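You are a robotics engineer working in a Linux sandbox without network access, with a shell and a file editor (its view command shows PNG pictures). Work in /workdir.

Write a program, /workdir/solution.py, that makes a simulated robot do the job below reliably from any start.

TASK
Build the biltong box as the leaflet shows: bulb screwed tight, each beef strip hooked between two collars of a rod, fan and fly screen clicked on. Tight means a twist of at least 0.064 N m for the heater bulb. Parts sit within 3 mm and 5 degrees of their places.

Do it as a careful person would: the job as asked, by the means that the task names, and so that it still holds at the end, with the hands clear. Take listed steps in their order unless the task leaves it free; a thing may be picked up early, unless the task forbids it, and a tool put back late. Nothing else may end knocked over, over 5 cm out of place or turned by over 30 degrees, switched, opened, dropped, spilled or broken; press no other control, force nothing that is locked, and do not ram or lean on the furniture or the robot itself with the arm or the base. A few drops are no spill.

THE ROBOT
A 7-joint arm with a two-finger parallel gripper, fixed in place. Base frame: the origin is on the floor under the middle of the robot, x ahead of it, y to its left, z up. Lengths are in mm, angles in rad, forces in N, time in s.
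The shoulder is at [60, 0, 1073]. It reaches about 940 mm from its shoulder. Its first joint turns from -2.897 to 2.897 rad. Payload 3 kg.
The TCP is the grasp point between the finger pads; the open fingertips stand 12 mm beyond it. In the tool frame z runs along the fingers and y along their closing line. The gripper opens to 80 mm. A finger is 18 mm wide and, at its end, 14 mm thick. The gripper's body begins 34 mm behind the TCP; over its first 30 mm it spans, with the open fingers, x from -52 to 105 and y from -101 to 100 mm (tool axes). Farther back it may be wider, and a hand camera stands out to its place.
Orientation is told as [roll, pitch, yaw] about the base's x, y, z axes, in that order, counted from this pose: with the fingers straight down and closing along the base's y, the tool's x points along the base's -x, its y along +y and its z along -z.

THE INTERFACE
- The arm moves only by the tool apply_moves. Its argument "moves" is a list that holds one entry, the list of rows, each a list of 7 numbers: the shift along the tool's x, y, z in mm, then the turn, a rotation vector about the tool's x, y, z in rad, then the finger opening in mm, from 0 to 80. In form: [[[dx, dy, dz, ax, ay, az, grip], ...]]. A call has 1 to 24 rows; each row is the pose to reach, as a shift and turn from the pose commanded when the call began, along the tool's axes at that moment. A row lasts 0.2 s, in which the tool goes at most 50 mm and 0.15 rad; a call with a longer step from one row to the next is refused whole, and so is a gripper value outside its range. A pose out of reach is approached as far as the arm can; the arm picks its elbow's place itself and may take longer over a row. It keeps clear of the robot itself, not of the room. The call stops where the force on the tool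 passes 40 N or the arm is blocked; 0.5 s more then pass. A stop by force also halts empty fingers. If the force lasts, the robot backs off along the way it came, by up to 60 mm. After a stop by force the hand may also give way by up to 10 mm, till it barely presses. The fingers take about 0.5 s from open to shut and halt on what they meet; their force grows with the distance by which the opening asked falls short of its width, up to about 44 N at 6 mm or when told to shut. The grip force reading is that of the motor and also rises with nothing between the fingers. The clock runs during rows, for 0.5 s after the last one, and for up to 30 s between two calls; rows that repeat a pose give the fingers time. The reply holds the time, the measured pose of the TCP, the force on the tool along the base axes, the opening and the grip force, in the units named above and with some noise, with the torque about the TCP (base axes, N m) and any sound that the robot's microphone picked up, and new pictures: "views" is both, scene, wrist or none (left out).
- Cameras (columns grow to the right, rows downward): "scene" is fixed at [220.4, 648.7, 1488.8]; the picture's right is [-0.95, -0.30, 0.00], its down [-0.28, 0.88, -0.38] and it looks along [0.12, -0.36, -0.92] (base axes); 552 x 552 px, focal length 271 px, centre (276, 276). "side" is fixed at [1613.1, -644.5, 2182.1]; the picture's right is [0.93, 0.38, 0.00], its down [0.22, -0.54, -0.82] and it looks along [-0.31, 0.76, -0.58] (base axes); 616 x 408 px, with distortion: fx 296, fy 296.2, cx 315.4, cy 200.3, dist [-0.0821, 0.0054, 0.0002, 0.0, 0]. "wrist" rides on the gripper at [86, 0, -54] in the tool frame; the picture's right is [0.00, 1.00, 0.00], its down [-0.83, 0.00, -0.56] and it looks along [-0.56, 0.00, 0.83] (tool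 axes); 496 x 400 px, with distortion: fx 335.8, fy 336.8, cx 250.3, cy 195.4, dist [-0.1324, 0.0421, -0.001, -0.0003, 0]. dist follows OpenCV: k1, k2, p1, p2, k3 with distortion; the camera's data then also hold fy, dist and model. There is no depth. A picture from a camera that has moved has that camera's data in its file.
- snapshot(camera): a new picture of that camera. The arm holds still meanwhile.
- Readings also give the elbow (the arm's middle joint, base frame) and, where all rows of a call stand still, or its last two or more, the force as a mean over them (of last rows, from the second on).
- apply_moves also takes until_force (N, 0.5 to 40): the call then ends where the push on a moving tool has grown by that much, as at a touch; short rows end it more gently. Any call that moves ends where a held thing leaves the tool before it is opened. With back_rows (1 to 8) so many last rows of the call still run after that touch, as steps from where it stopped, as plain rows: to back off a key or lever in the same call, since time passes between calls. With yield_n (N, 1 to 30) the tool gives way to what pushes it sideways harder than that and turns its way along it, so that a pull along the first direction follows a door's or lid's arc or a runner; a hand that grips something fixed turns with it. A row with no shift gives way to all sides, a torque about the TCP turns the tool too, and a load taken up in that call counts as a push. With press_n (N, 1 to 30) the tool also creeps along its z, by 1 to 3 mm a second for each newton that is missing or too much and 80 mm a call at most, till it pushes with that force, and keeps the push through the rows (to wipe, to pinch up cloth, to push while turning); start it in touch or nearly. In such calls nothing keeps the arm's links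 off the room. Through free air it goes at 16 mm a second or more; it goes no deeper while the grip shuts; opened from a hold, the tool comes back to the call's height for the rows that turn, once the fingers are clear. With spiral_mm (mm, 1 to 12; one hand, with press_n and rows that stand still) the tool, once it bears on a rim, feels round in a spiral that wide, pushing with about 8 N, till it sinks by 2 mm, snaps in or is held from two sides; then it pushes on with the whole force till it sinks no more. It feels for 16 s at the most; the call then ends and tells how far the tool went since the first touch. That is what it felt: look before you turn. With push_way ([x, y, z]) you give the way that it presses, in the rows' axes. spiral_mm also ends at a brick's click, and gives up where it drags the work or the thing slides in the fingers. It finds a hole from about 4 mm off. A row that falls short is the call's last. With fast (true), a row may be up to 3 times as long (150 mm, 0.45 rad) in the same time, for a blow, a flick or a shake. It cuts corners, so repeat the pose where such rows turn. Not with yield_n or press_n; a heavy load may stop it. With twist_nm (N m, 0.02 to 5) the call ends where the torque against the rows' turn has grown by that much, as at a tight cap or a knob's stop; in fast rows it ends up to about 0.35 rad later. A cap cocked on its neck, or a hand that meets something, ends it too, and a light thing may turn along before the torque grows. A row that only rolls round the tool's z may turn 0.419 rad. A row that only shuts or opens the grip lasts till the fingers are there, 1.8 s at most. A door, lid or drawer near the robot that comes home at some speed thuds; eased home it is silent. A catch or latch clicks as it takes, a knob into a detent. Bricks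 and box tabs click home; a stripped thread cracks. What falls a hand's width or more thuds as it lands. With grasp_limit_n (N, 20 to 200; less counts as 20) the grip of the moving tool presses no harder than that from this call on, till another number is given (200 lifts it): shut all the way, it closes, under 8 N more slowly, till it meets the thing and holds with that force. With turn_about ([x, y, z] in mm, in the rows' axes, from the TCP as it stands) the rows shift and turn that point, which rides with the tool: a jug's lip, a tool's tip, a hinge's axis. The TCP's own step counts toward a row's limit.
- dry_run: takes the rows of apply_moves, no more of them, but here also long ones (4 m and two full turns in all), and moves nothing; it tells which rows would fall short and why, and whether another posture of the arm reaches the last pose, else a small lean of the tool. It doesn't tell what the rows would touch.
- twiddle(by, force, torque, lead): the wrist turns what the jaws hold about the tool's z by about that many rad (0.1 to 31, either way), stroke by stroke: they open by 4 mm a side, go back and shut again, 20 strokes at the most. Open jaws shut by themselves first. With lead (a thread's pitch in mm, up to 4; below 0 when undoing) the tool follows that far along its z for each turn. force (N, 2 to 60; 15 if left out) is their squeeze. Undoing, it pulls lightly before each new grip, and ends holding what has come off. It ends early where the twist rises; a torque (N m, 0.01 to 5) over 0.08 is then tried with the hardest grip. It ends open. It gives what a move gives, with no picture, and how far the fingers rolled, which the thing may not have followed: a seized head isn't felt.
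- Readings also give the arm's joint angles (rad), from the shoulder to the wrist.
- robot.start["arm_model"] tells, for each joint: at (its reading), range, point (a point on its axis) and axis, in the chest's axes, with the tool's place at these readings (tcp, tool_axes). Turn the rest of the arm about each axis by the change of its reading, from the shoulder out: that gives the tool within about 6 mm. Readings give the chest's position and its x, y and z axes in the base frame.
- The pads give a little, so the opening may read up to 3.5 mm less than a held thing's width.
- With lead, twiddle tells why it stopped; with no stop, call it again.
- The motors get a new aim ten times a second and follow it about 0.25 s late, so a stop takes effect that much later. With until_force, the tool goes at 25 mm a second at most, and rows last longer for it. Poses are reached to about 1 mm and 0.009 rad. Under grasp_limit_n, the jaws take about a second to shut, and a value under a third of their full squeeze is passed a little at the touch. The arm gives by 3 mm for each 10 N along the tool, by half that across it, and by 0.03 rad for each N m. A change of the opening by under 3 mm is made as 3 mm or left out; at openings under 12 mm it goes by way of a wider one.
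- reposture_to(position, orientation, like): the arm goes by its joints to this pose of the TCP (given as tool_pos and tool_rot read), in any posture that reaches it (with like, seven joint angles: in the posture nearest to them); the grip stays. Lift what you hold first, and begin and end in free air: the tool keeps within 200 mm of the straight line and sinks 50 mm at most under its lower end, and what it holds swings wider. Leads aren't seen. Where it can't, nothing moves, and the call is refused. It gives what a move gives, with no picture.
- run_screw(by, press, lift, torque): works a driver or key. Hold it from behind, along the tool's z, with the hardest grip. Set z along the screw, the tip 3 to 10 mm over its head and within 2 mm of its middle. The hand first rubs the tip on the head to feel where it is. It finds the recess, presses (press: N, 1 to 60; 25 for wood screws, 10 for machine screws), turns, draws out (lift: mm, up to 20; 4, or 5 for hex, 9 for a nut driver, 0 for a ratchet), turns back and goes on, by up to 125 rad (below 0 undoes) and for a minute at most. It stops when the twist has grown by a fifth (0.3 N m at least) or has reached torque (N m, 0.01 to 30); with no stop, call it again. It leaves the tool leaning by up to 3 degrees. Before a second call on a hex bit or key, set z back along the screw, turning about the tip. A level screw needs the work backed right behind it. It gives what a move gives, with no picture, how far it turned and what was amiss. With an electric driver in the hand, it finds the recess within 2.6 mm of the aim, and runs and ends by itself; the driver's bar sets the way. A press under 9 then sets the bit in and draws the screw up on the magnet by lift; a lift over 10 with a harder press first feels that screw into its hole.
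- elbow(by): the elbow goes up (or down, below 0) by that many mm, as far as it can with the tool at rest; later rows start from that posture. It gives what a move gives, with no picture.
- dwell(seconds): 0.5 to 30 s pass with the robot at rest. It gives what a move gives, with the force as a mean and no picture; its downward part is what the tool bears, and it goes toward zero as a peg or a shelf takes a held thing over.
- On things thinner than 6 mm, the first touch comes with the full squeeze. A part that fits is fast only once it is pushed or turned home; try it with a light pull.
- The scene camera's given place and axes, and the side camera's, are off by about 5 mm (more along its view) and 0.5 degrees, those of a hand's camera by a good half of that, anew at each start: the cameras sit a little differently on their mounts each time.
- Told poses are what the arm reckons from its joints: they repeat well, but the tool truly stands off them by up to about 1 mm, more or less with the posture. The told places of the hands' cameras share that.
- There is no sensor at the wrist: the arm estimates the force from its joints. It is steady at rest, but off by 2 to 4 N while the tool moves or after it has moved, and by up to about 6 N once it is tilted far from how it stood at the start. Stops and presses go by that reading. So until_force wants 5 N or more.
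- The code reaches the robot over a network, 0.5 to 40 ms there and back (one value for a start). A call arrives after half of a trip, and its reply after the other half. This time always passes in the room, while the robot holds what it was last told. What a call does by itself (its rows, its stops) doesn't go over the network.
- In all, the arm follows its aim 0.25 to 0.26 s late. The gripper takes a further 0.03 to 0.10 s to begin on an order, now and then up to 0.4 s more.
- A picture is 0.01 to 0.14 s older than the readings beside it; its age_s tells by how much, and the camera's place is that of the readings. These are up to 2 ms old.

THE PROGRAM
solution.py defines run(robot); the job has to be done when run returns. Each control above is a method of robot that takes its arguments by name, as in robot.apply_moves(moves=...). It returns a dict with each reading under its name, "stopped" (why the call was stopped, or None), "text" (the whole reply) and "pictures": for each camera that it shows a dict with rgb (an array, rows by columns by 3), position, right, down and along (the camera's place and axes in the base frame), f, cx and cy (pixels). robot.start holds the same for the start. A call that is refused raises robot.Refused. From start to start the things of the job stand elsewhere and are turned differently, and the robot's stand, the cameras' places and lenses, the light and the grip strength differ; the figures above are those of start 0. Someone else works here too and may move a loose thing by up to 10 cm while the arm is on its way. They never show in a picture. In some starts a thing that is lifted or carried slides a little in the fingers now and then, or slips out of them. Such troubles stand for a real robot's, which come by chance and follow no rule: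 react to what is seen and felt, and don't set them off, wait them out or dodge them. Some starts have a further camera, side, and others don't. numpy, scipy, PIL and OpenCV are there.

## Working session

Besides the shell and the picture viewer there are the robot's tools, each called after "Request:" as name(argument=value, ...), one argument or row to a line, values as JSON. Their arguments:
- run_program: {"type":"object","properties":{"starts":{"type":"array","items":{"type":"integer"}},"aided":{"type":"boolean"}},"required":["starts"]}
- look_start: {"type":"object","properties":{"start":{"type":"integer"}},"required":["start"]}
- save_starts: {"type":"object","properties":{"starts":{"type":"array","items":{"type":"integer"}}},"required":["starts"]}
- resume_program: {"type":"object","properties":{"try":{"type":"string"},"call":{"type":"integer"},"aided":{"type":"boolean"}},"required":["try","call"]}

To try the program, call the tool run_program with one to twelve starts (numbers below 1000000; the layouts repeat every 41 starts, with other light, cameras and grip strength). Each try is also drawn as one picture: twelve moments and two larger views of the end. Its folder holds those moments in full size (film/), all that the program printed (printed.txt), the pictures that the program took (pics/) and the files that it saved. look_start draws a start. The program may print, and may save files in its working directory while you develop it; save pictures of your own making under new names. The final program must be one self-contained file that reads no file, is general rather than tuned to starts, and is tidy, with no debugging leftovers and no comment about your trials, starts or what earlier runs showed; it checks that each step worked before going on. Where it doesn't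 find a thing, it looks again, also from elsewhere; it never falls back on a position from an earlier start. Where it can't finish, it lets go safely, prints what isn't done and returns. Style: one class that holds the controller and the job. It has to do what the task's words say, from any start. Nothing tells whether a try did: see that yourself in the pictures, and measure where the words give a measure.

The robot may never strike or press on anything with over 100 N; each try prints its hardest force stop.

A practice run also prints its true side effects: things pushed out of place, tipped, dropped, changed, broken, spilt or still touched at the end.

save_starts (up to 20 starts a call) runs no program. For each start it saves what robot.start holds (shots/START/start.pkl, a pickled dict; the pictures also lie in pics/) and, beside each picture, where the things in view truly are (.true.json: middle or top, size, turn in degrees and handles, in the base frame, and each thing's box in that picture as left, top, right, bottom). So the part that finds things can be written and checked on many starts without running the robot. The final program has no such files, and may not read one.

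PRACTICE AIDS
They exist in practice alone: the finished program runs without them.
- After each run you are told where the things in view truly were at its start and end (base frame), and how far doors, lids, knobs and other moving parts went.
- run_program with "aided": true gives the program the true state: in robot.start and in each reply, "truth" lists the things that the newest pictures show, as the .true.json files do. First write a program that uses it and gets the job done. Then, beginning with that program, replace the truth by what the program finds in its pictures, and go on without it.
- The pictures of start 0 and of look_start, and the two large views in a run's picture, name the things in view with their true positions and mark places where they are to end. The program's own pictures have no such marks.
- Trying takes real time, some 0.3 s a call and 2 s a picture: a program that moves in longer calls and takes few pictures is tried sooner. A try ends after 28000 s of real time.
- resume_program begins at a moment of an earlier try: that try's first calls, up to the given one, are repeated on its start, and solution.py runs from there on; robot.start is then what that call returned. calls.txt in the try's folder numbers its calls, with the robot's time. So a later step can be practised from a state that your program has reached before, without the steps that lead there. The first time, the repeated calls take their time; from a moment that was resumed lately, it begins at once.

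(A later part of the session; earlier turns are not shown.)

```bash
cd /workdir && cat src/45_room.py src/60_hand.py
```

```text
    # ------------------------------------------------------------------ keeping clear

    def gap(self, points, without=()):
        """How near these points come to the things on the table, up to 30 mm."""
        least, points = 30.0, points[points[:, 2] < TABLE + self.ceiling + 10]
        for name in self.place.keys() - set(without):
            boxes, local = np.array(self.bulk[name]), (points - self.place[name][:3, 3]) @ self.place[name][:3, :3]
            for axis in range(3):
                low, high = boxes[:, 0, axis].min() - 30, boxes[:, 1, axis].max() + 30
                local = local[(local[:, axis] > low) & (local[:, axis] < high)]
            if len(local):
                beyond = np.maximum(boxes[:, :1] - local, local - boxes[:, 1:])
                gaps = np.linalg.norm(np.maximum(beyond, 0), axis=2) + np.minimum(beyond.max(axis=2), 0)
                least = min(least, gaps.min())
        return least

    def clearance(self, tool, opening, without=()):
        """How far the hand and the wrist stay from other things at a pose; little where the wrist may flip over."""
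        fingers = [(x, side * (opening / 2 + y), z) for x in (-9.5, 9.5) for side in (1, -1)
                   for y, z in ((0, 12), (14, 12), (15, 0), (16, -10), (20, -17), (24, -24), (28, -30))]
        body = carry(tool, HAND)
        room = min(self.gap(body), body[:, 2].min() - TABLE, self.gap(carry(tool, fingers), without))
        if room < 0 or carry(tool, -WRIST_BACK * Z)[2] - 160 * np.hypot(*tool[:2, 2]) > TABLE + 310:
            return room
        joints = self.joints_for(tool)
        if joints is None:
            return -np.inf
        points, axes, _ = self.links(joints)
        housing = carry(pose(points[5], np.c_[axes[4], np.cross(axes[5], axes[4]), axes[5]]), HOUSING)
        outer = housing[::3][(housing[::3] - points[5]) @ axes[5] > 40]
        wrist = np.vstack([housing, *(outer - back * axes[4] for back in (40, 80, 120))])
        flipping = max(2.0, 20 - 100 * max(-0.25 - joints[5], abs(joints[4]) - 1.9))
        return min(room, 0.8 * (self.gap(wrist) - 5), wrist[:, 2].min() - TABLE - 10, flipping)

    def strain(self, tool, opening, without=(), rise=0.0):
        """How cramped and twisted the arm is at a pose; inf where it won't do or can't rise from there."""
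        stretches = self.stretch([tool + shift(z=height) - np.eye(4) for height in (0, rise, 50, 100, 150, 200)])
        if stretches[:2].max() > STRETCH or stretches.min() < FOLDED:
            return np.inf
        twist = self.twist(tool)[0]
        room = self.clearance(tool, opening, without) if -2.25 < twist < 3.82 else 0.0
        if room <= 1:
            return np.inf
        cramped = max(0.0, 20 - room) ** 2 / 12 + max(0.0, stretches[:2].max() + 6 - STRETCH)
        return cramped + 1.5 * abs(twist) + 12 * (not -1.9 < twist < 3.4) + self.trespass(tool)

    def cheapest(self, options, strain):
        """Of the (cost, pose) options the one with the least sum of cost and strain, and that sum."""
        least, best = np.inf, None
        for cost, option in sorted(options, key=lambda pair: pair[0]):
            if cost < least and cost + (extra := strain(option)) < least:
                least, best = cost + extra, option
        return least, best

    def best_grasp(self, name, where, grasps, opening, without=()):
        return self.cheapest(grasps, lambda g: self.strain(where @ g, opening, (name, HOLDERS.get(name), *without), 33))

    def best_seat(self, name, seats, grasp, opening):
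        frame = self.place["frame"]
        return self.cheapest([(0.0, seat) for seat in seats],
                             lambda seat: self.strain(frame @ seat @ grasp, opening, (), ENTRIES.get(name, 0)))

    def seated(self, name, seats, opening):
        """A thing's grasps with the strain at its seat added to their costs; held off its middle, it could tip."""
        return [(cost + 0.02 * grasp[0, 3] ** 2 + self.best_seat(name, seats, grasp, opening)[0], grasp)
                for cost, grasp in GRASPS[name]]

    def choose(self, name, where, grasps, opening, without=()):
        """The best of these grasps on a thing at a pose."""
        grasp = self.best_grasp(name, where, grasps, opening, without)[1]
        if grasp is None:
            raise RuntimeError(f"there is no room to take hold of the {name}")
        self.trace("chose", name, 0, grasp)
        return grasp

    def footprint(self, name, *poses):
        """Points on the foot of a thing at these poses."""
        foot = np.vstack([skin(low, (*high[:2], min(high[2], 30))) for low, high in self.bulk[name] if low[2] < 30])
        return np.vstack([carry(where, foot) for where in poses])

    def span(self, name, where):
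        """How near to the robot and how far from it the foot of a thing is at a pose."""
        corners = carry(where, skin(*self.bulk[name][0], 40))
        distances = np.linalg.norm(corners[:, :2] - self.shoulder[:2], axis=1)
        return distances.min(), distances.max()

    def beyond_things(self, point, *more):
        """How far a point lies outside the ring through the middles of the things and these further points."""
        corners = [where[:2, 3] for where in self.place.values()] + [other[:2] for other in more]
        return -cv2.pointPolygonTest(cv2.convexHull(np.float32(corners)), tuple(map(float, point[:2])), True)

    def trespass(self, tool):
        """The cost of the wrist being where the arm was held up, or low beyond the parts, among tall things."""
        wrist = carry(tool, -WRIST_BACK * Z)
        if any(np.linalg.norm(wrist - point) < 70 for point in self.barred):
            return 40.0
        if wrist[2] > TABLE + 350:
            return 0.0
        left = unit(np.cross(Z, wrist - self.shoulder))
        return max(0.0, *(self.beyond_things(wrist + aside * left, self.shoulder) - 135 for aside in (130, -60)))

    def disturbed(self, name):
        """Whether a thing was last seen away from where the arm left it."""
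        return name in self.left and apart(self.place[name], self.left[name]) > 20

    def plan_shove(self, name, trouble, through=()):
        """The least trouble that a thing gives near where it was found, and its pose for that; None if it may stay.

        What someone has moved is taken back to its former place only if it is of no use near the new one.
        """
        start, foot, without = self.place[name], self.footprint(name, np.eye(4)), (name, "rod", *through)
        homes = self.homes.setdefault(name, [start])
        if self.disturbed(name):
            homes.insert(0, start)
        self.left[name] = start
        margin = min(4.0, self.gap(carry(start, foot), without)) - 0.1
        limit = max(690.0, *(self.span(name, home)[1] + 15 for home in homes))

        def cost(goal):
            self.place[name] = goal
            way = (carry(between(start, goal, share), foot) for share in (1.0, 0.6, 0.3))
            if goal is not start and (self.span(name, goal)[1] > limit
                                      or any(self.gap(points, without) < margin for points in way)):
                return np.inf
            return trouble(goal)

        options = [(0.0, start)]
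        for home, step, turn in itertools.product(homes, SHOVES[name], np.linspace(-26, 26, 15)):
            goal = home @ pose(step, Z * turn * DEG)
            effort = 12 + 0.3 * apart(goal, start) + 0.4 * abs(yaw_of(inverse(start) @ goal)) / DEG
            options.append((effort + 100 * (apart(goal, homes[0]) > 46 > apart(start, homes[0])), goal))
        least, best = self.cheapest(options, cost)
        self.place[name] = start
        self.trace("shove", name, least, None if best is None else inverse(start) @ best)
        return least, None if best is start else best

    def drag(self, name, goal):
        """Slides a holder to a pose by the part of it that is in the fingers."""
        handle = inverse(self.place[name]) @ self.aim
        try:
            self.move(*(where @ handle for where in self.line(self.place[name], goal, 4.0, 0.02)), until_force=25)
        finally:
            self.st("shoved")
            self.place[name] = self.left[name] = self.aim @ inverse(handle)

    def shove(self, name, goal, part, where):
        """Slides a thing over the table to a pose, by a part that is where."""
        start, opening = self.place[name], JAWS[part][0]
        self.place[name] = goal
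        grasps = [(cost + self.strain(goal @ inverse(start) @ where @ grasp, opening, (name,)), grasp)
                  for cost, grasp in GRASPS[part]]
        self.place[name] = start
        handle = where @ self.choose(part, where, grasps, opening, (name,))
        self.grip = opening
        self.travel(self.hover(handle, 135 if part == "plate" else 33))
        if self.feel(handle, 12):
            self.jaws(0, grasp_limit_n=200)
            self.drag(name, goal)
            self.jaws(opening)
        self.go(self.within_reach(self.aim @ shift(z=-45)), step=15)


    # ------------------------------------------------------------------ taking and letting go

    def hover(self, tool, height):
        return self.within_reach(shift(z=height) @ tool)

    def heading(self, tool):
        return self.azimuth(tool[:3, 3]) + self.twist(tool)[0]

    def holding_at(self, where):
        """The tool pose that puts the load at a pose."""
        return where @ inverse(self.held)

    def height_over(self, where):
        return (inverse(where) @ self.tool @ self.held)[2, 3]

    def tips_over_table(self, tool, opening):
        return carry(tool, skin((-9, -opening / 2 - 14, 0), (9, opening / 2 + 14, 12), 500))[:, 2].min() - TABLE

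    def grasp(self, name, where, grasp, wider=0.0):
        """Comes down on a thing and shuts the fingers. False, with the fingers open, if they missed it."""
        opening, least, most = np.add(JAWS[name], (wider, 0, 0))
        target = where @ grasp
        self.jaws(opening)
        low = shift(z=max(0.0, 1.5 - self.tips_over_table(target, opening))) @ target
        if not self.feel(low):
            self.trace("missed", name, self.tool[2,3]-low[2,3], self.reply["stopped"])
            if np.linalg.norm((self.tool - low)[:3, 3]) > 4.5:
                return False
            self.go(shift(z=max(0.0, self.tool[2, 3] - low[2, 3]) + 1) @ low)
        thin = name == "hook" and abs(grasp[0, 1]) > 0.7
        for _ in range(1 + thin):
            width = self.jaws(THIN_TAB * thin, grasp_limit_n=SQUEEZES.get(name, 200))
        if not least - 4 < width < most + 1.5:
            self.trace("missed", name, self.reply["opening"])
            self.jaws(opening)
            return False
        miss = inverse(target) @ self.tool
        self.load, self.held = name, inverse(grasp @ pose(miss[:3, 3] * [1, 0, 1], rotvec(miss) * Y))
        if self.shapes[name]["period"] == 0:
            self.held = self.held @ spin(Z, yaw_of(inverse(self.held) @ pose(turn=FINGERS_DOWN)))
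        self.origin = self.aim @ self.held
        self.place.pop(name, None)
        self.st("took", name)
        return True

    def take(self, name, grasps):
        """Takes hold of a thing on the table."""
        for attempt in range(6):
            if name not in self.place or self.best_grasp(name, self.place[name], grasps, JAWS[name][0])[1] is None:
                self.search(name)
            grasp = self.choose(name, self.place[name], grasps, JAWS[name][0])
            self.grip = 80.0
            self.travel(self.hover(self.place[name] @ grasp, 130 + 10 * attempt))
            if self.confirm(name):
                if self.grasp(name, self.place[name], grasp):
                    return
                grasps = [(cost + 6 * (other is grasp), other) for cost, other in grasps]
                self.go(self.hover(self.aim, 130), step=25)
        raise RuntimeError(f"the {name} could not be picked up")

    def lift(self):
        self.go(self.hover(self.aim, 40), step=12)

    def bring(self, seats, opening, **view):
        """Carries the load over the frame, looks at both, and gives the seat that suits."""
        grasp = inverse(self.held)
        seat = self.best_seat(self.load, seats, grasp, opening)[1]
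        if seat is not None:
            frame = self.locate("frame", self.heading(self.place["frame"] @ seat @ grasp), **view)
            if not self.disturbed("frame") or self.best_seat(self.load, [seat], grasp, opening)[0] < REGRASP:
                self.goal = frame @ seat
                return self.goal
        raise RuntimeError(f"there is no room to put the {self.load} in")

    def come_over(self, where):
        """Carries the load to a pose from above, the last of the way by feel."""
        tool = self.holding_at(where)
        self.travel(self.hover(tool, np.clip(self.raised(tool)[2, 3] - tool[2, 3], 0, 25)))
        if self.load in WATCHED:
            self.picture()
        self.feel(self.holding_at(where))

    def stir(self, where, half, sway, along, depth=1.5):
        """Stirs the load, which meets a rim at this pose and is twice half long, so that it drops in."""
        path = []
        for k in range(41):
            one, other, lengthwise = sway * np.sin(2 * np.pi * k / np.array([8.0, 5.7, 13.3]))
            path.append(where @ pose((along * lengthwise, (one + other) / 2, 1 - (1 + depth) * k / 40),
                                     Z * (one - other) / half / 2))
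        self.move(*map(self.holding_at, path + [where @ shift(z=-depth)]))

    def lower_into(self, seat, slack, half):
        """Lowers the load till it rests within slack of its seat, stirring it in where it meets a rim."""
        for attempt in range(4):
            if self.feel(self.holding_at(seat @ shift(z=-8)), 7, 3):
                break
            height = self.height_over(seat)
            self.st("seat", attempt, height)
            if height < slack:
                return
            if attempt < 3:
                self.stir(seat @ shift(z=height), half, 2.0 + attempt, 1.6 + 0.7 * attempt)
        raise RuntimeError(f"the {self.load} did not go into its seat")

    def slide_down(self, seat, depth):
        """Feeds the held panel into grooves of this depth and lets it down to their bottom."""
        mouth = seat @ shift(z=depth)
        self.feel(self.holding_at(mouth @ shift(z=6)))
        for attempt in range(6):
            if self.feel(self.holding_at(mouth @ shift(z=-14)), 6, 2):
                break
            height = self.height_over(mouth)
            self.st("mouth", attempt, height)
            self.stir(mouth @ shift(z=height), self.bulk[self.load][0][1][0], 2.2 + 0.4 * attempt, 0.7 + 0.5 * attempt)
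        else:
            raise RuntimeError(f"the {self.load} panel did not enter its grooves")
        for _ in range(3):
            if self.feel(self.holding_at(seat @ shift(z=12)), 12):
                break
            self.st("down", self.height_over(seat))
        touched = not self.feel(self.holding_at(seat @ shift(z=-8)), 8, 2)
        self.st("bottom", self.height_over(seat))
        if not touched or self.height_over(seat) > 32:
            raise RuntimeError(f"the {self.load} panel did not come to the bottom of its grooves")

    def way_out_of_rack(self):
        """The poses that lift the held panel out of the rack.

        Where the reach needs it, the panel leans toward the robot or moves toward it in its own plane.
        """
        points = skin(*self.bulk[self.load][0], 30)
        inward = -np.sign(self.origin[:3, 0] @ (self.origin[:3, 3] - self.shoulder))

        def panel(rise, lean, slide):
            return self.origin @ spin(X, lean, 212 * Z) @ shift(x=inward * slide, z=rise)

        path, lean, slide = [self.holding_at(panel(33, 0.0, 0.0))], 0.0, 0.0
        for rise in range(50, 251, 20):
            while self.stretch(self.holding_at(panel(rise, lean, slide))) > STRETCH and lean < 55 * DEG and slide < 250:
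                leant, slid = panel(rise, lean + DEG, slide), panel(rise, lean, slide + 4)
                free = self.gap(np.vstack([carry(slid, points), carry(self.holding_at(slid), HAND)]), ("rack",)) > 8
                if free and self.stretch(self.holding_at(slid)) < self.stretch(self.holding_at(leant)):
                    slide += 4
                else:
                    lean += DEG
            path.append(self.holding_at(panel(rise, lean, slide)))
        return path

    def hook_on(self, seat, slack):
        """Hangs the held strip over a rod or the stand's bar, within slack of its seat."""
        for way in UNHOOK[::-1]:
            self.feel(self.holding_at(seat @ way), 7, 10 if way is UNHOOK[-1] else 4)
        touched = not self.feel(self.holding_at(seat @ shift(z=-7)), 6, 2)
        self.st("hung", self.height_over(seat))
        if not touched or self.height_over(seat) > slack:
            self.unhook(seat)
            raise RuntimeError("the hook did not catch")

    def unhook(self, where):
        for way in UNHOOK:
            self.feel(self.holding_at(where @ way), 8, 4)

    def unload(self):
        """Notes that the load has left the fingers, and where it is likely to lie. Gives its name."""
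        name, last, self.load = self.load, self.tool @ self.held, None
        middle = np.mean(self.bulk[name][0], axis=0)
        if self.goal is not None and apart(self.goal, last) < 30:
            self.place[name] = self.goal
        elif apart(self.origin, last) < 30:
            self.place[name] = pose(carry(self.origin, middle), Z * yaw_of(self.origin)) @ pose(-middle)
        else:
            self.place[name] = self.on_table(last)
        return name

    def release(self, opening):
        """Lets go and draws the fingers out."""
        self.unload()
        self.jaws(opening)
        self.go(self.within_reach(self.aim @ shift(z=-45)), step=15)

    def set_down(self, where):
        """Lets the load down at a pose till it rests there, and lets go."""
        self.come_over(shift(z=30) @ where)
        self.feel(self.holding_at(shift(z=-8) @ where), 7, 2)
        self.release(min(JAWS[self.load][0], self.reply["opening"] + 14))

    def put_back(self):
        """Returns the load to where it was taken from."""
        self.feel(self.raised(self.aim), 20)
        name, self.goal = self.load, None
        if name == "hook":
            self.come_over(self.origin @ UNHOOK[-1])
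            self.hook_on(self.origin, 6.0)
        elif HOLDERS.get(name) == "rack":
            way = self.way_out_of_rack()[:1:-1]
            self.travel(way[0])
            self.go(*way)
            self.slide_down(self.origin, 30)
        else:
            return self.set_down(self.origin)
        self.release(min(JAWS[name][0], self.reply["opening"] + 14))

    def clear_hand(self):
        """Puts down what the hand holds, at worst on whatever is below it, and rises."""
        if self.load:
            with contextlib.suppress(*self.mishaps):
                self.put_back()
        if self.load:
            with contextlib.suppress(*self.mishaps):
                self.feel(shift(z=TABLE - self.aim[2, 3]) @ self.aim, 7)
                self.release(JAWS[self.load][0])
        self.feel(self.raised(self.aim), 20)

    def sits(self, name):
        """Whether the thing that has just left the hand is seen at its goal."""
        if self.goal is None or self.place.get(name) is not self.goal:
            return False
        self.grip = 80.0
        self.go(self.hover(self.aim, 60))
        views, middle = [self.picture()], carry(self.goal, np.mean(self.bulk[name][0], axis=0))
        for turn in (None, 0.0, 1.0):
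            if turn is not None:
                views = self.look(middle, 300, self.azimuth(middle) + turn, 72 * DEG)
            found, share = self.fit(self.shapes[name], self.goal, views, (2, 2, 2, 0.02, 0.02, 0.03), 6)
            self.trace("sits", name, share, inverse(self.goal) @ found)
            if share > SEATED[name] and np.linalg.norm(carry(found @ inverse(self.goal), middle) - middle) < 4.5:
                del self.place[name]
                return True
        return False

    def built_in(self, name, low, high):
        """Notes that a box in or on a thing is now filled; the hand rises straight, so it must not get under it."""
        self.shapes[name] = dict(self.shapes[name], solids=np.vstack([self.shapes[name]["solids"], [(low, high)]]))
        self.bulk[name] = self.bulk[name] + [((*low[:2], 0), high)]
```

```bash
cd /workdir && cat src/70_job.py
```

```text
    # ------------------------------------------------------------------ the steps of the leaflet

    def set_bulb(self):
        """Stands the bulb in its socket."""
        self.take("bulb", GRASPS["bulb"])
        self.lift()
        seat = self.bring(BULB_SEATS, 36)
        self.come_over(seat @ shift(z=135))
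        self.feel(self.holding_at(seat @ shift(z=25)), 15)
        self.picture()
        self.lower_into(seat, 8, 200)
        self.release(36)
        return self.sits("bulb")

    def tighten_bulb(self):
        """Screws the bulb down in strokes short enough for the hand to stay clear of the posts."""
        grasp = hand(47.5 * Z)
        seat = min(BULB_SEATS, key=lambda s: abs(self.twist(self.place["frame"] @ s @ grasp)[0]))
        home = self.locate("frame", self.heading(self.place["frame"] @ seat @ grasp)) @ seat @ grasp
        self.grip = 36.0
        self.travel(self.hover(home, 135))
        if not self.feel(home, 15):
            raise RuntimeError("the hand met something on its way to the bulb")
        stops = 0
        for _ in range(60):
            self.go(home @ spin(Z, -0.3))
            self.reply = self.robot.twiddle(by=0.58, force=15, torque=0.078, lead=2.5)
            self.resync()
            self.st("tw")
            self.grip = max(34.0, self.reply["opening"])
            stops = stops + 1 if "twist" in (self.reply["stopped"] or "") else 0
            if stops == 3 or self.reply["stopped"] and not stops:
                break
        self.go(home)
        self.jaws(44)
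        self.feel(self.hover(home, 45), 15)
        self.goal = self.place["bulb"] = home @ inverse(grasp) @ shift(z=-6.5)
        return self.sits("bulb") and stops == 3

    def right_plate(self):
        """Rests the plate on the lid's ring to take it anew with the hand upright."""
        upright = hand(17.5 * Z, yaw_of(inverse(self.held) @ pose(turn=FINGERS_DOWN)))
        lid = self.locate_lid()
        rest = min((lid @ pose(28 * Z, Z * k * np.pi / 6) for k in range(12)),
                   key=lambda where: self.strain(where @ upright, 22) + self.strain(self.holding_at(where), 22))
        self.come_over(rest @ shift(z=35))
        self.lower_into(rest, 6, 83)
        self.origin = rest
        self.unload()
        self.jaws(22)
        self.go(shift(z=4) @ self.aim, rest @ shift(z=4) @ upright)
        if not self.grasp("plate", rest, upright):
            raise RuntimeError("the plate could not be taken anew")
        self.lift()

    def slide_frame(self, trouble):
        """Slides the frame to where it gives less trouble, if that is worth it. False if it is left where it is."""
        frame = self.locate_frame()
        goal = self.plan_shove("frame", trouble)[1]
        if goal is not None:
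            handles = [(part, frame @ seat) for part, seat in self.handles]
            usable = [h for h in handles if self.best_grasp(*h, GRASPS[h[0]], JAWS[h[0]][0], ("frame",))[0] < 40]
            self.shove("frame", goal, *(usable + handles[-1:])[0])
        return goal is not None

    def clear_plate(self):
        """Slides the frame aside if its posts leave no room to take the plate."""
        self.slide_frame(lambda _: self.best_grasp("plate", self.place["plate"], GRASPS["plate"], 22)[0]
                         + self.best_seat("plate", either_way(PLATE_SEAT), hand(17.5 * Z, np.pi / 2), 22)[0])

    def frame_trouble(self, frame):
        """How hard it is to get at the seats of panels and strips with the frame at this pose."""
        if any(self.stretch(frame @ seat @ hand((147 + ENTRIES["hook"]) * Z)) > STRETCH for seat in STRIP_SEATS):
            return np.inf
        total = 2 * max(0.0, 430 - self.span("frame", frame)[0])
        for kind, _, side in PANELS:
            if total < np.inf:
                total += self.cheapest(GRASPS[kind], lambda g: self.best_seat(kind, either_way(side), g, 16)[0])[0]
        return total

    def set_frame_right(self):
        """Slides the frame to where its seats are within reach, if it has to."""
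        for _ in range(3):
            if not self.slide_frame(self.frame_trouble):
                break
        return self.frame_trouble(self.place["frame"]) < np.inf

    def lay_plate(self):
        """Lays the drip plate on its four pins."""
        seats = either_way(PLATE_SEAT)
        self.clear_plate()
        self.take("plate", GRASPS["plate"])
        self.lift()
        if self.best_seat("plate", seats, inverse(self.held), 22)[0] > REGRASP:
            self.right_plate()
        seat = self.bring(seats, 22, back=20.0, height=420.0)
        self.come_over(seat @ shift(z=160))
        self.feel(self.holding_at(seat @ shift(z=14)), 15)
        self.lower_into(seat, 4.5, 83)
        self.release(22)
        self.handles = [("plate", PLATE_SEAT), self.handles[-1]]
        return self.sits("plate")

    def locate_panel(self, name, slot):
        """The pose of a panel in the rack."""
        self.grip = 80.0
        for _ in range(3):
            rack = self.place["rack"]
            top = carry(rack, (0, slot, 170))
            views = self.look(top, 300, yaw_of(rack) + 90 * DEG, 55 * DEG)
            views += self.look(top, 230, self.azimuth(top) + wrap(yaw_of(rack) - self.azimuth(top), np.pi), 65 * DEG)
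            seen, share = self.refit("rack", rack, views)
            if share < ENOUGH["rack"]:
                self.search("rack")
                continue
            self.place["rack"] = seen
            for along in (0, 7, -7):
                guesses = (seen @ shift(along, slot) @ spin(X, lean, 12 * Z) for lean in (0, -0.03, 0.03))
                where, share = best_of(self.refit(name, guess, views, (10, 2, 0, 0.03, 0, 0.02)) for guess in guesses)
                if share >= ENOUGH[name]:
                    return where
        raise RuntimeError(f"the {name} panel was not found")

    def panel_ways(self, kind, where, grasps):
        """The costs of taking a panel straight to its seat, and by way of the rack's nearest slot."""
        where = self.on_table(where) @ SAG
        straight = self.best_grasp(kind, where, grasps, 18)[0]
        if straight < REGRASP:
            return straight, np.inf
        nearest = self.best_grasp(kind, self.place["rack"] @ shift(y=NEAR_SLOT) @ SAG, grasps, 18)[0]
        return straight, REGRASP + nearest + self.best_grasp(kind, where, GRASPS[kind], 18)[0]

    def rack_trouble(self, panels, grasps, rack):
        """How hard it is to get at these panels with the rack at this pose."""
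        total = 0.0
        for (kind, slot, _), options in sorted(zip(panels, grasps), key=lambda pair: -pair[0][1]):
            if total < np.inf:
                total += min(self.panel_ways(kind, rack @ shift(y=slot), options))
        return total

    def clear_way_for_rack(self, trouble):
        """Slides the lid aside if it stands where the rack is badly needed. Gives the pose for the rack, or None."""
        least, goal = self.plan_shove("rack", trouble)
        ideal, wanted = self.plan_shove("rack", trouble, ("lid",)) if least > 70 else (least, goal)
        if ideal < least - 25 and wanted is not None:
            swept = self.footprint("rack", wanted, between(self.place["rack"], wanted, 0.5))
            lid = self.locate_lid()
            aside = self.plan_shove("lid", lambda _: 10 * max(0.0, 8 - self.gap(swept, self.place.keys() - {"lid"})))[1]
            if aside is not None:
                self.shove("lid", aside, "lid", lid)
                goal = self.plan_shove("rack", trouble)[1]
        return goal

    def ease_out(self, slot):
        """Starts the held panel out of its slot, leaning toward the rack's middle so that it cannot jam there."""
        start, bearing = self.aim, self.force[2]
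        self.origin = self.on_table(self.origin) @ spin(X, 0.015 * np.sign(slot), 12 * Z)
        self.go(*(self.holding_at(self.origin @ shift(z=rise)) for rise in (2, 4, 22)), step=6)
        self.trace("weight", self.force[2] - bearing)
        if self.force[2] < bearing - 5:
            views = [self.picture()]
            stayed, lifted = (self.fit(self.shapes["rack"], shift(z=rise) @ self.place["rack"], views,
                                       (5, 5, 2, 0.03, 0, 0.03), 8)[1] for rise in (0, 22))
            self.trace("eased", stayed, lifted)
            if lifted > stayed:
                self.feel(start, 12, 3)
                self.release(18)
                raise RuntimeError("the rack came up with the panel")

    def take_panel(self, index):
        """Draws a panel out of the rack, which is first slid within reach. False if it must be taken anew."""
        (name, slot, _), *rest = panels = self.panels[index:]
        self.place.pop(name, None)
        self.stock_rack(panels)
        grasps = [self.seated(kind, either_way(side), 16) for kind, _, side in panels]
        for chances in (2, 1, 0):
            where = self.locate_panel(name, slot)
            goal = self.clear_way_for_rack(partial(self.rack_trouble, panels, grasps)) if chances else None
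            if goal is None:
                break
            handles = [(name, where)] + [(kind, self.place["rack"] @ shift(y=y) @ SAG) for kind, y, _ in rest]
            usable = [h for h in handles if self.best_grasp(*h, GRASPS[h[0]], 18)[0] < np.inf]
            self.shove("rack", goal, *(usable + handles)[0])
        straight, detour = self.panel_ways(name, where, grasps[0])
        grasp = self.choose(name, self.on_table(where) @ SAG, grasps[0] if straight <= detour else GRASPS[name], 18)
        self.travel(shift(z=33) @ where @ grasp)
        if not self.grasp(name, where, grasp):
            raise RuntimeError(f"the {name} panel could not be picked up")
        self.stock_rack(rest)
        self.ease_out(slot)
        way, self.origin = self.way_out_of_rack(), self.place["rack"] @ shift(y=slot)
        self.go(*way)
        return straight <= detour

    def slide_in_panel(self, index):
        """Slides a panel down its grooves in the posts."""
        name, _, side = self.panels[index]
        if not self.take_panel(index):
            self.origin, self.panels[index] = self.place["rack"] @ shift(y=NEAR_SLOT), (name, NEAR_SLOT, side)
            self.put_back()
            self.take_panel(index)
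        seat = self.bring(either_way(side), 14, back=70.0)
        self.travel(self.hover(self.holding_at(seat), 228))
        self.slide_down(seat, 200)
        self.release(16)
        if name == "white":
            self.handles = [(name, side)]
        return self.sits(name)

    def stock_rack(self, panels):
        """Notes which panels stand in the rack."""
        self.shapes["rack"] = rack_model(panels)
        self.bulk["rack"] = rack_bulk(panels)

    def lay_rod(self, seat):
        """Lays a rod in the notches of the end panels."""
        seats = either_way(seat)
        if "rod" not in self.place and self.spare_rods:
            self.place["rod"] = self.place["cradle"] @ self.spare_rods.pop(0)
        self.take("rod", GRASPS["rod"])
        handle = inverse(self.place["cradle"]) @ self.aim
        goal = self.plan_shove("cradle", lambda cradle: self.strain(cradle @ handle, 12, ("cradle",)) + sum(
            self.best_grasp("rod", cradle @ rod, GRASPS["rod"], 20)[0] for rod in self.spare_rods))[1]
        if goal is not None:
            self.drag("cradle", goal)
            self.origin = self.aim @ self.held
        self.lift()
        rolled = [self.held @ spin(X, roll * DEG, ROD_HEIGHT * Z) for roll in range(-36, 37, 3)]
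        held = self.cheapest([(abs(held[1, 2]) / DEG * 0.5, held) for held in rolled],
                             lambda held: self.best_seat("rod", seats, inverse(held), 16)[0])[1]
        if held is None:
            notch = max((self.place["cradle"] @ shift(y=y) for y in (36, -36)), key=partial(apart, self.place["frame"]))
            self.origin = pose(notch[:3, 3], self.origin[:3, :3])
            raise RuntimeError("the rod has to be taken anew where there is more room")
        self.origin, self.held = self.holding_at(self.origin) @ held, held
        seat = self.bring(seats, 16)
        self.come_over(seat @ shift(z=42))
        self.stir(seat @ shift(z=37.5), 99, 1.7, 1.0, 6.0)
        self.lower_into(seat, 7, 99)
        self.release(16)
        return self.sits("rod")

    def hang_strip(self, index):
        """Takes a strip off the stand and hooks it between two collars of a rod."""
        seats, free = [STRIP_SEATS[index]], (6, 3, 0.5, 0.05, 0.02, 0.05)
        others = [carry(peg, box) for peg in self.pegs[index + 1:] for box in BULK["hook"]]
        self.bulk["stand"] = BULK["stand"][:-1] + others
        self.grip = 80.0
        for again in (False, True):
            if again:
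                self.search("stand")
            where = self.place["stand"] @ self.pegs[index]
            views = self.look(carry(where, 130 * Z), 200, yaw_of(where) - 60 * DEG, 50 * DEG)
            where, share = best_of(self.refit("hook", way, views, free) for way in either_way(where))
            if share >= ENOUGH["hook"]:
                break
        else:
            return self.rehang_strip(index)
        self.place.pop("hook", None)
        grasps = self.seated("hook", seats, 20)
        grasp = self.choose("hook", where, grasps, 24)
        self.travel(self.within_reach(where @ grasp @ shift(z=-60)))
        where = self.refit("hook", where, views + [self.picture()], free)[0]
        self.go(self.within_reach(where @ grasp @ shift(z=-60)))
        if not self.grasp("hook", where, grasp):
            raise RuntimeError("the strip could not be picked up")
        self.unhook(self.origin)
        seat = self.bring(seats, 20)
        self.come_over(seat @ shift(y=15, z=ENTRIES["hook"]))
        self.hook_on(seat, 3.5)
        self.release(20)
        return self.sits("hook")

    def put_on_lid(self):
        """Sets the lid down over the posts."""
        self.locate_frame()
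        seats = either_way(LID_SEAT)
        self.take("lid", self.seated("lid", seats, 66))
        self.lift()
        seat = self.goal = self.place["frame"] @ self.best_seat("lid", seats, inverse(self.held), 66)[1]
        self.come_over(seat @ shift(z=14))
        self.lower_into(seat, 3.5, 100)
        self.release(72)
        if not self.sits("lid"):
            return False
        self.place["lid"], self.ceiling = seat, 300.0
        return True

    def over_vent(self, height):
        """Looks at the lid and gives the pose at this height over its middle."""
        heading = self.azimuth(self.place["lid"][:3, 3])
        return pose(carry(self.locate("lid", heading, 25.0, 150.0), height * Z), Z * heading)

    def set_on_vent(self, name):
        """Sets the fan on the lid's ring, or the fly screen on the fan."""
        self.take(name, GRASPS[name])
        self.lift()
        self.snaps = 0
        seat = self.goal = self.over_vent(VENT_HEIGHTS[name])
        self.come_over(seat @ shift(z=16))
        self.stir(seat @ shift(z=9), 200, 1.7, 1.0, 2.5)
        self.lower_into(seat, 5, 200)
        self.release(72)
        return self.sits(name)

    def click_home(self, name):
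        """Presses on the rim of the fan or the screen with both fingertips till it snaps in and bears a firm push."""
        self.grip = 80.0
        top = self.over_vent(VENT_HEIGHTS[name] + self.bulk[name][0][1][2])
        self.grip = JAWS[name][1] - 16
        self.travel(top @ hand(24 * Z))
        self.feel(top @ hand(6 * Z), 6, 2)
        self.st("touch", (inverse(top) @ self.tool)[2, 3] - 12)
        while self.force[2] < (28 if self.snaps else 35) and self.aim[2, 3] > top[2, 3] - 14:
            if not self.move(*[shift(z=-1.0) @ self.aim] * 3):
                break
        self.st("pushed", (inverse(top) @ self.tool)[2, 3] - 12)
        self.go(top @ hand(40 * Z), step=10)
        return self.snaps > 0

    # ------------------------------------------------------------------ the job

    def steps(self):
        """Each step's name, its work, the thing that it moves and the boxes that count as filled after it."""
        def panel(index, label, *rooms):
            kind, _, side = PANELS[index]
            return label, partial(self.slide_in_panel, index), kind, [("frame", carry(side, BULK[kind][0])), *rooms]

        rod_ends = [("frame", carry(way, ((101, -7, 11), (113, 7, 24))))
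                    for seat in ROD_SEATS for way in either_way(seat)]
        return [("finding the parts", self.survey, None, []),
                ("the bulb", self.set_bulb, "bulb", []), ("tightening the bulb", self.tighten_bulb, None, []),
                ("the drip plate", self.lay_plate, "plate", [("frame", ((-83, -53, 24), (83, 53, 77)))]),
                ("bringing the frame within reach", self.set_frame_right, None, []),
                panel(0, "end panel 1"), panel(1, "end panel 2"), panel(2, "the back panel", *rod_ends),
                *((f"rod {k + 1}", partial(self.lay_rod, seat), "rod", []) for k, seat in enumerate(ROD_SEATS)),
                *((f"strip {k + 1}", partial(self.hang_strip, k), "hook", []) for k in range(len(STRIP_SEATS))),
                panel(3, "the front panel", ("stand", BULK["stand"][1])),
                ("the lid", self.put_on_lid, "lid", [("frame", carry(LID_SEAT, BULK["lid"][0]))]),
                ("the fan", partial(self.set_on_vent, "fan"), "fan", [("lid", ((-21, -21, 28), (21, 21, 50)))]),
                ("clicking the fan home", partial(self.click_home, "fan"), None, []),
                ("the fly screen", partial(self.set_on_vent, "screen"), "screen", []),
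                ("clicking the fly screen home", partial(self.click_home, "screen"), None, [])]

    def recover(self, name=None):
        """Frees the hand and rises. True if the named thing is then seen in its place after all."""
        with contextlib.suppress(*self.mishaps):
            self.clear_hand()
            return name is not None and self.sits(name)
        return False

    def persist(self, label, work, name, rooms):
        """Tries a step till its check shows that it worked. False if it never does."""
        self.barred = []
        for _ in range(5):
            self.goal = None
            try:
                if self.disturbed("frame"):
                    self.set_frame_right()
                done = work() is not False
            except self.mishaps as mishap:
                print(f"{label}: {mishap}")
                self.trace("TROUBLE", label, mishap)
                done = self.recover(name)
            if done:
                for whole, corners in rooms:
                    self.built_in(whole, *np.sort(corners, axis=0))
                return True
        return False

    def build(self):
        """Does the steps in their order and says which are left if one of them cannot be done."""
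        steps = self.steps()
        while steps and self.persist(*steps[0]):
            steps.pop(0)
        self.recover()
        print("Not done: " + ", ".join(step[0] for step in steps) if steps else "The biltong box is built.")
```

```bash
cd /workdir && ls runs | tail -5 && ls runs/070* | head -30 && cat t57.py t58.py
```

```text
070_start109
070_start110
070_start111
070_start72
070_start96
runs/070_start100:
calls.txt
film
film.png
pics
printed.txt
solution.py

runs/070_start102:
calls.txt
film
film.png
pics
printed.txt
solution.py

runs/070_start103:
calls.txt
film
film.png
pics
printed.txt
solution.py

runs/070_start104:
calls.txt
film
film.png
pics
printed.txt
import glob,json,cv2,numpy as np
ims=[]
for s in (25,31,32,33,34,35,36,37,38,39,40):
    P=sorted(glob.glob(f'runs/069_start{s}/pics/*_wrist.png'),key=lambda p:int(p.split('/')[-1].split('_')[0]))
    c=[]
    for k in range(-26,-12):
        j=json.load(open(P[k][:-3]+'json'))
        if abs(j['position'][2]-1124)<4: c.append(k)
    k=c[-1] if c else -14
    print(s,c,P[k]); im=cv2.imread(P[k]); cv2.putText(im,str(s),(5,24),0,0.9,(0,255,255),2); ims.append(im)
ims.append(np.zeros_like(ims[0]))
cv2.imwrite('/tmp/top.png',np.vstack([np.hstack(ims[i:i+4]) for i in range(0,12,4)]))
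import glob,json,cv2,numpy as np
def pics(s): return sorted(glob.glob(f'runs/07*_start{s}/pics/*_wrist.png'),key=lambda p:int(p.split('/')[-1].split('_')[0]))
def sheet(items,out,cols=4):
    ims=[]
    for lab,p in items:
        im=cv2.resize(cv2.imread(p),(496,400)); cv2.putText(im,str(lab),(5,24),0,0.8,(0,255,255),2); ims.append(im)
    while len(ims)%cols: ims.append(np.zeros_like(ims[0]))
    cv2.imwrite(out,np.vstack([np.hstack(ims[i:i+cols]) for i in range(0,len(ims),cols)]))
if __name__=='__main__':
    sheet([('33 before lid',pics(33)[-21])]+[(s,sorted(glob.glob(f'runs/07*_start{s}/film/*.png'))[-1]) for s in (25,31,32,33,34,35,36,37,38,39,40)],'/tmp/end.png')
    P=pics(38); sheet([(p.split('/')[-1][:4],p) for p in P[-14:-2]],'/tmp/f38.png')
    P=pics(31); print([(k,p.split('/')[-1][:4],json.load(open(p[:-3]+'json'))['position']) for k,p in enumerate(P)][38:62])
```

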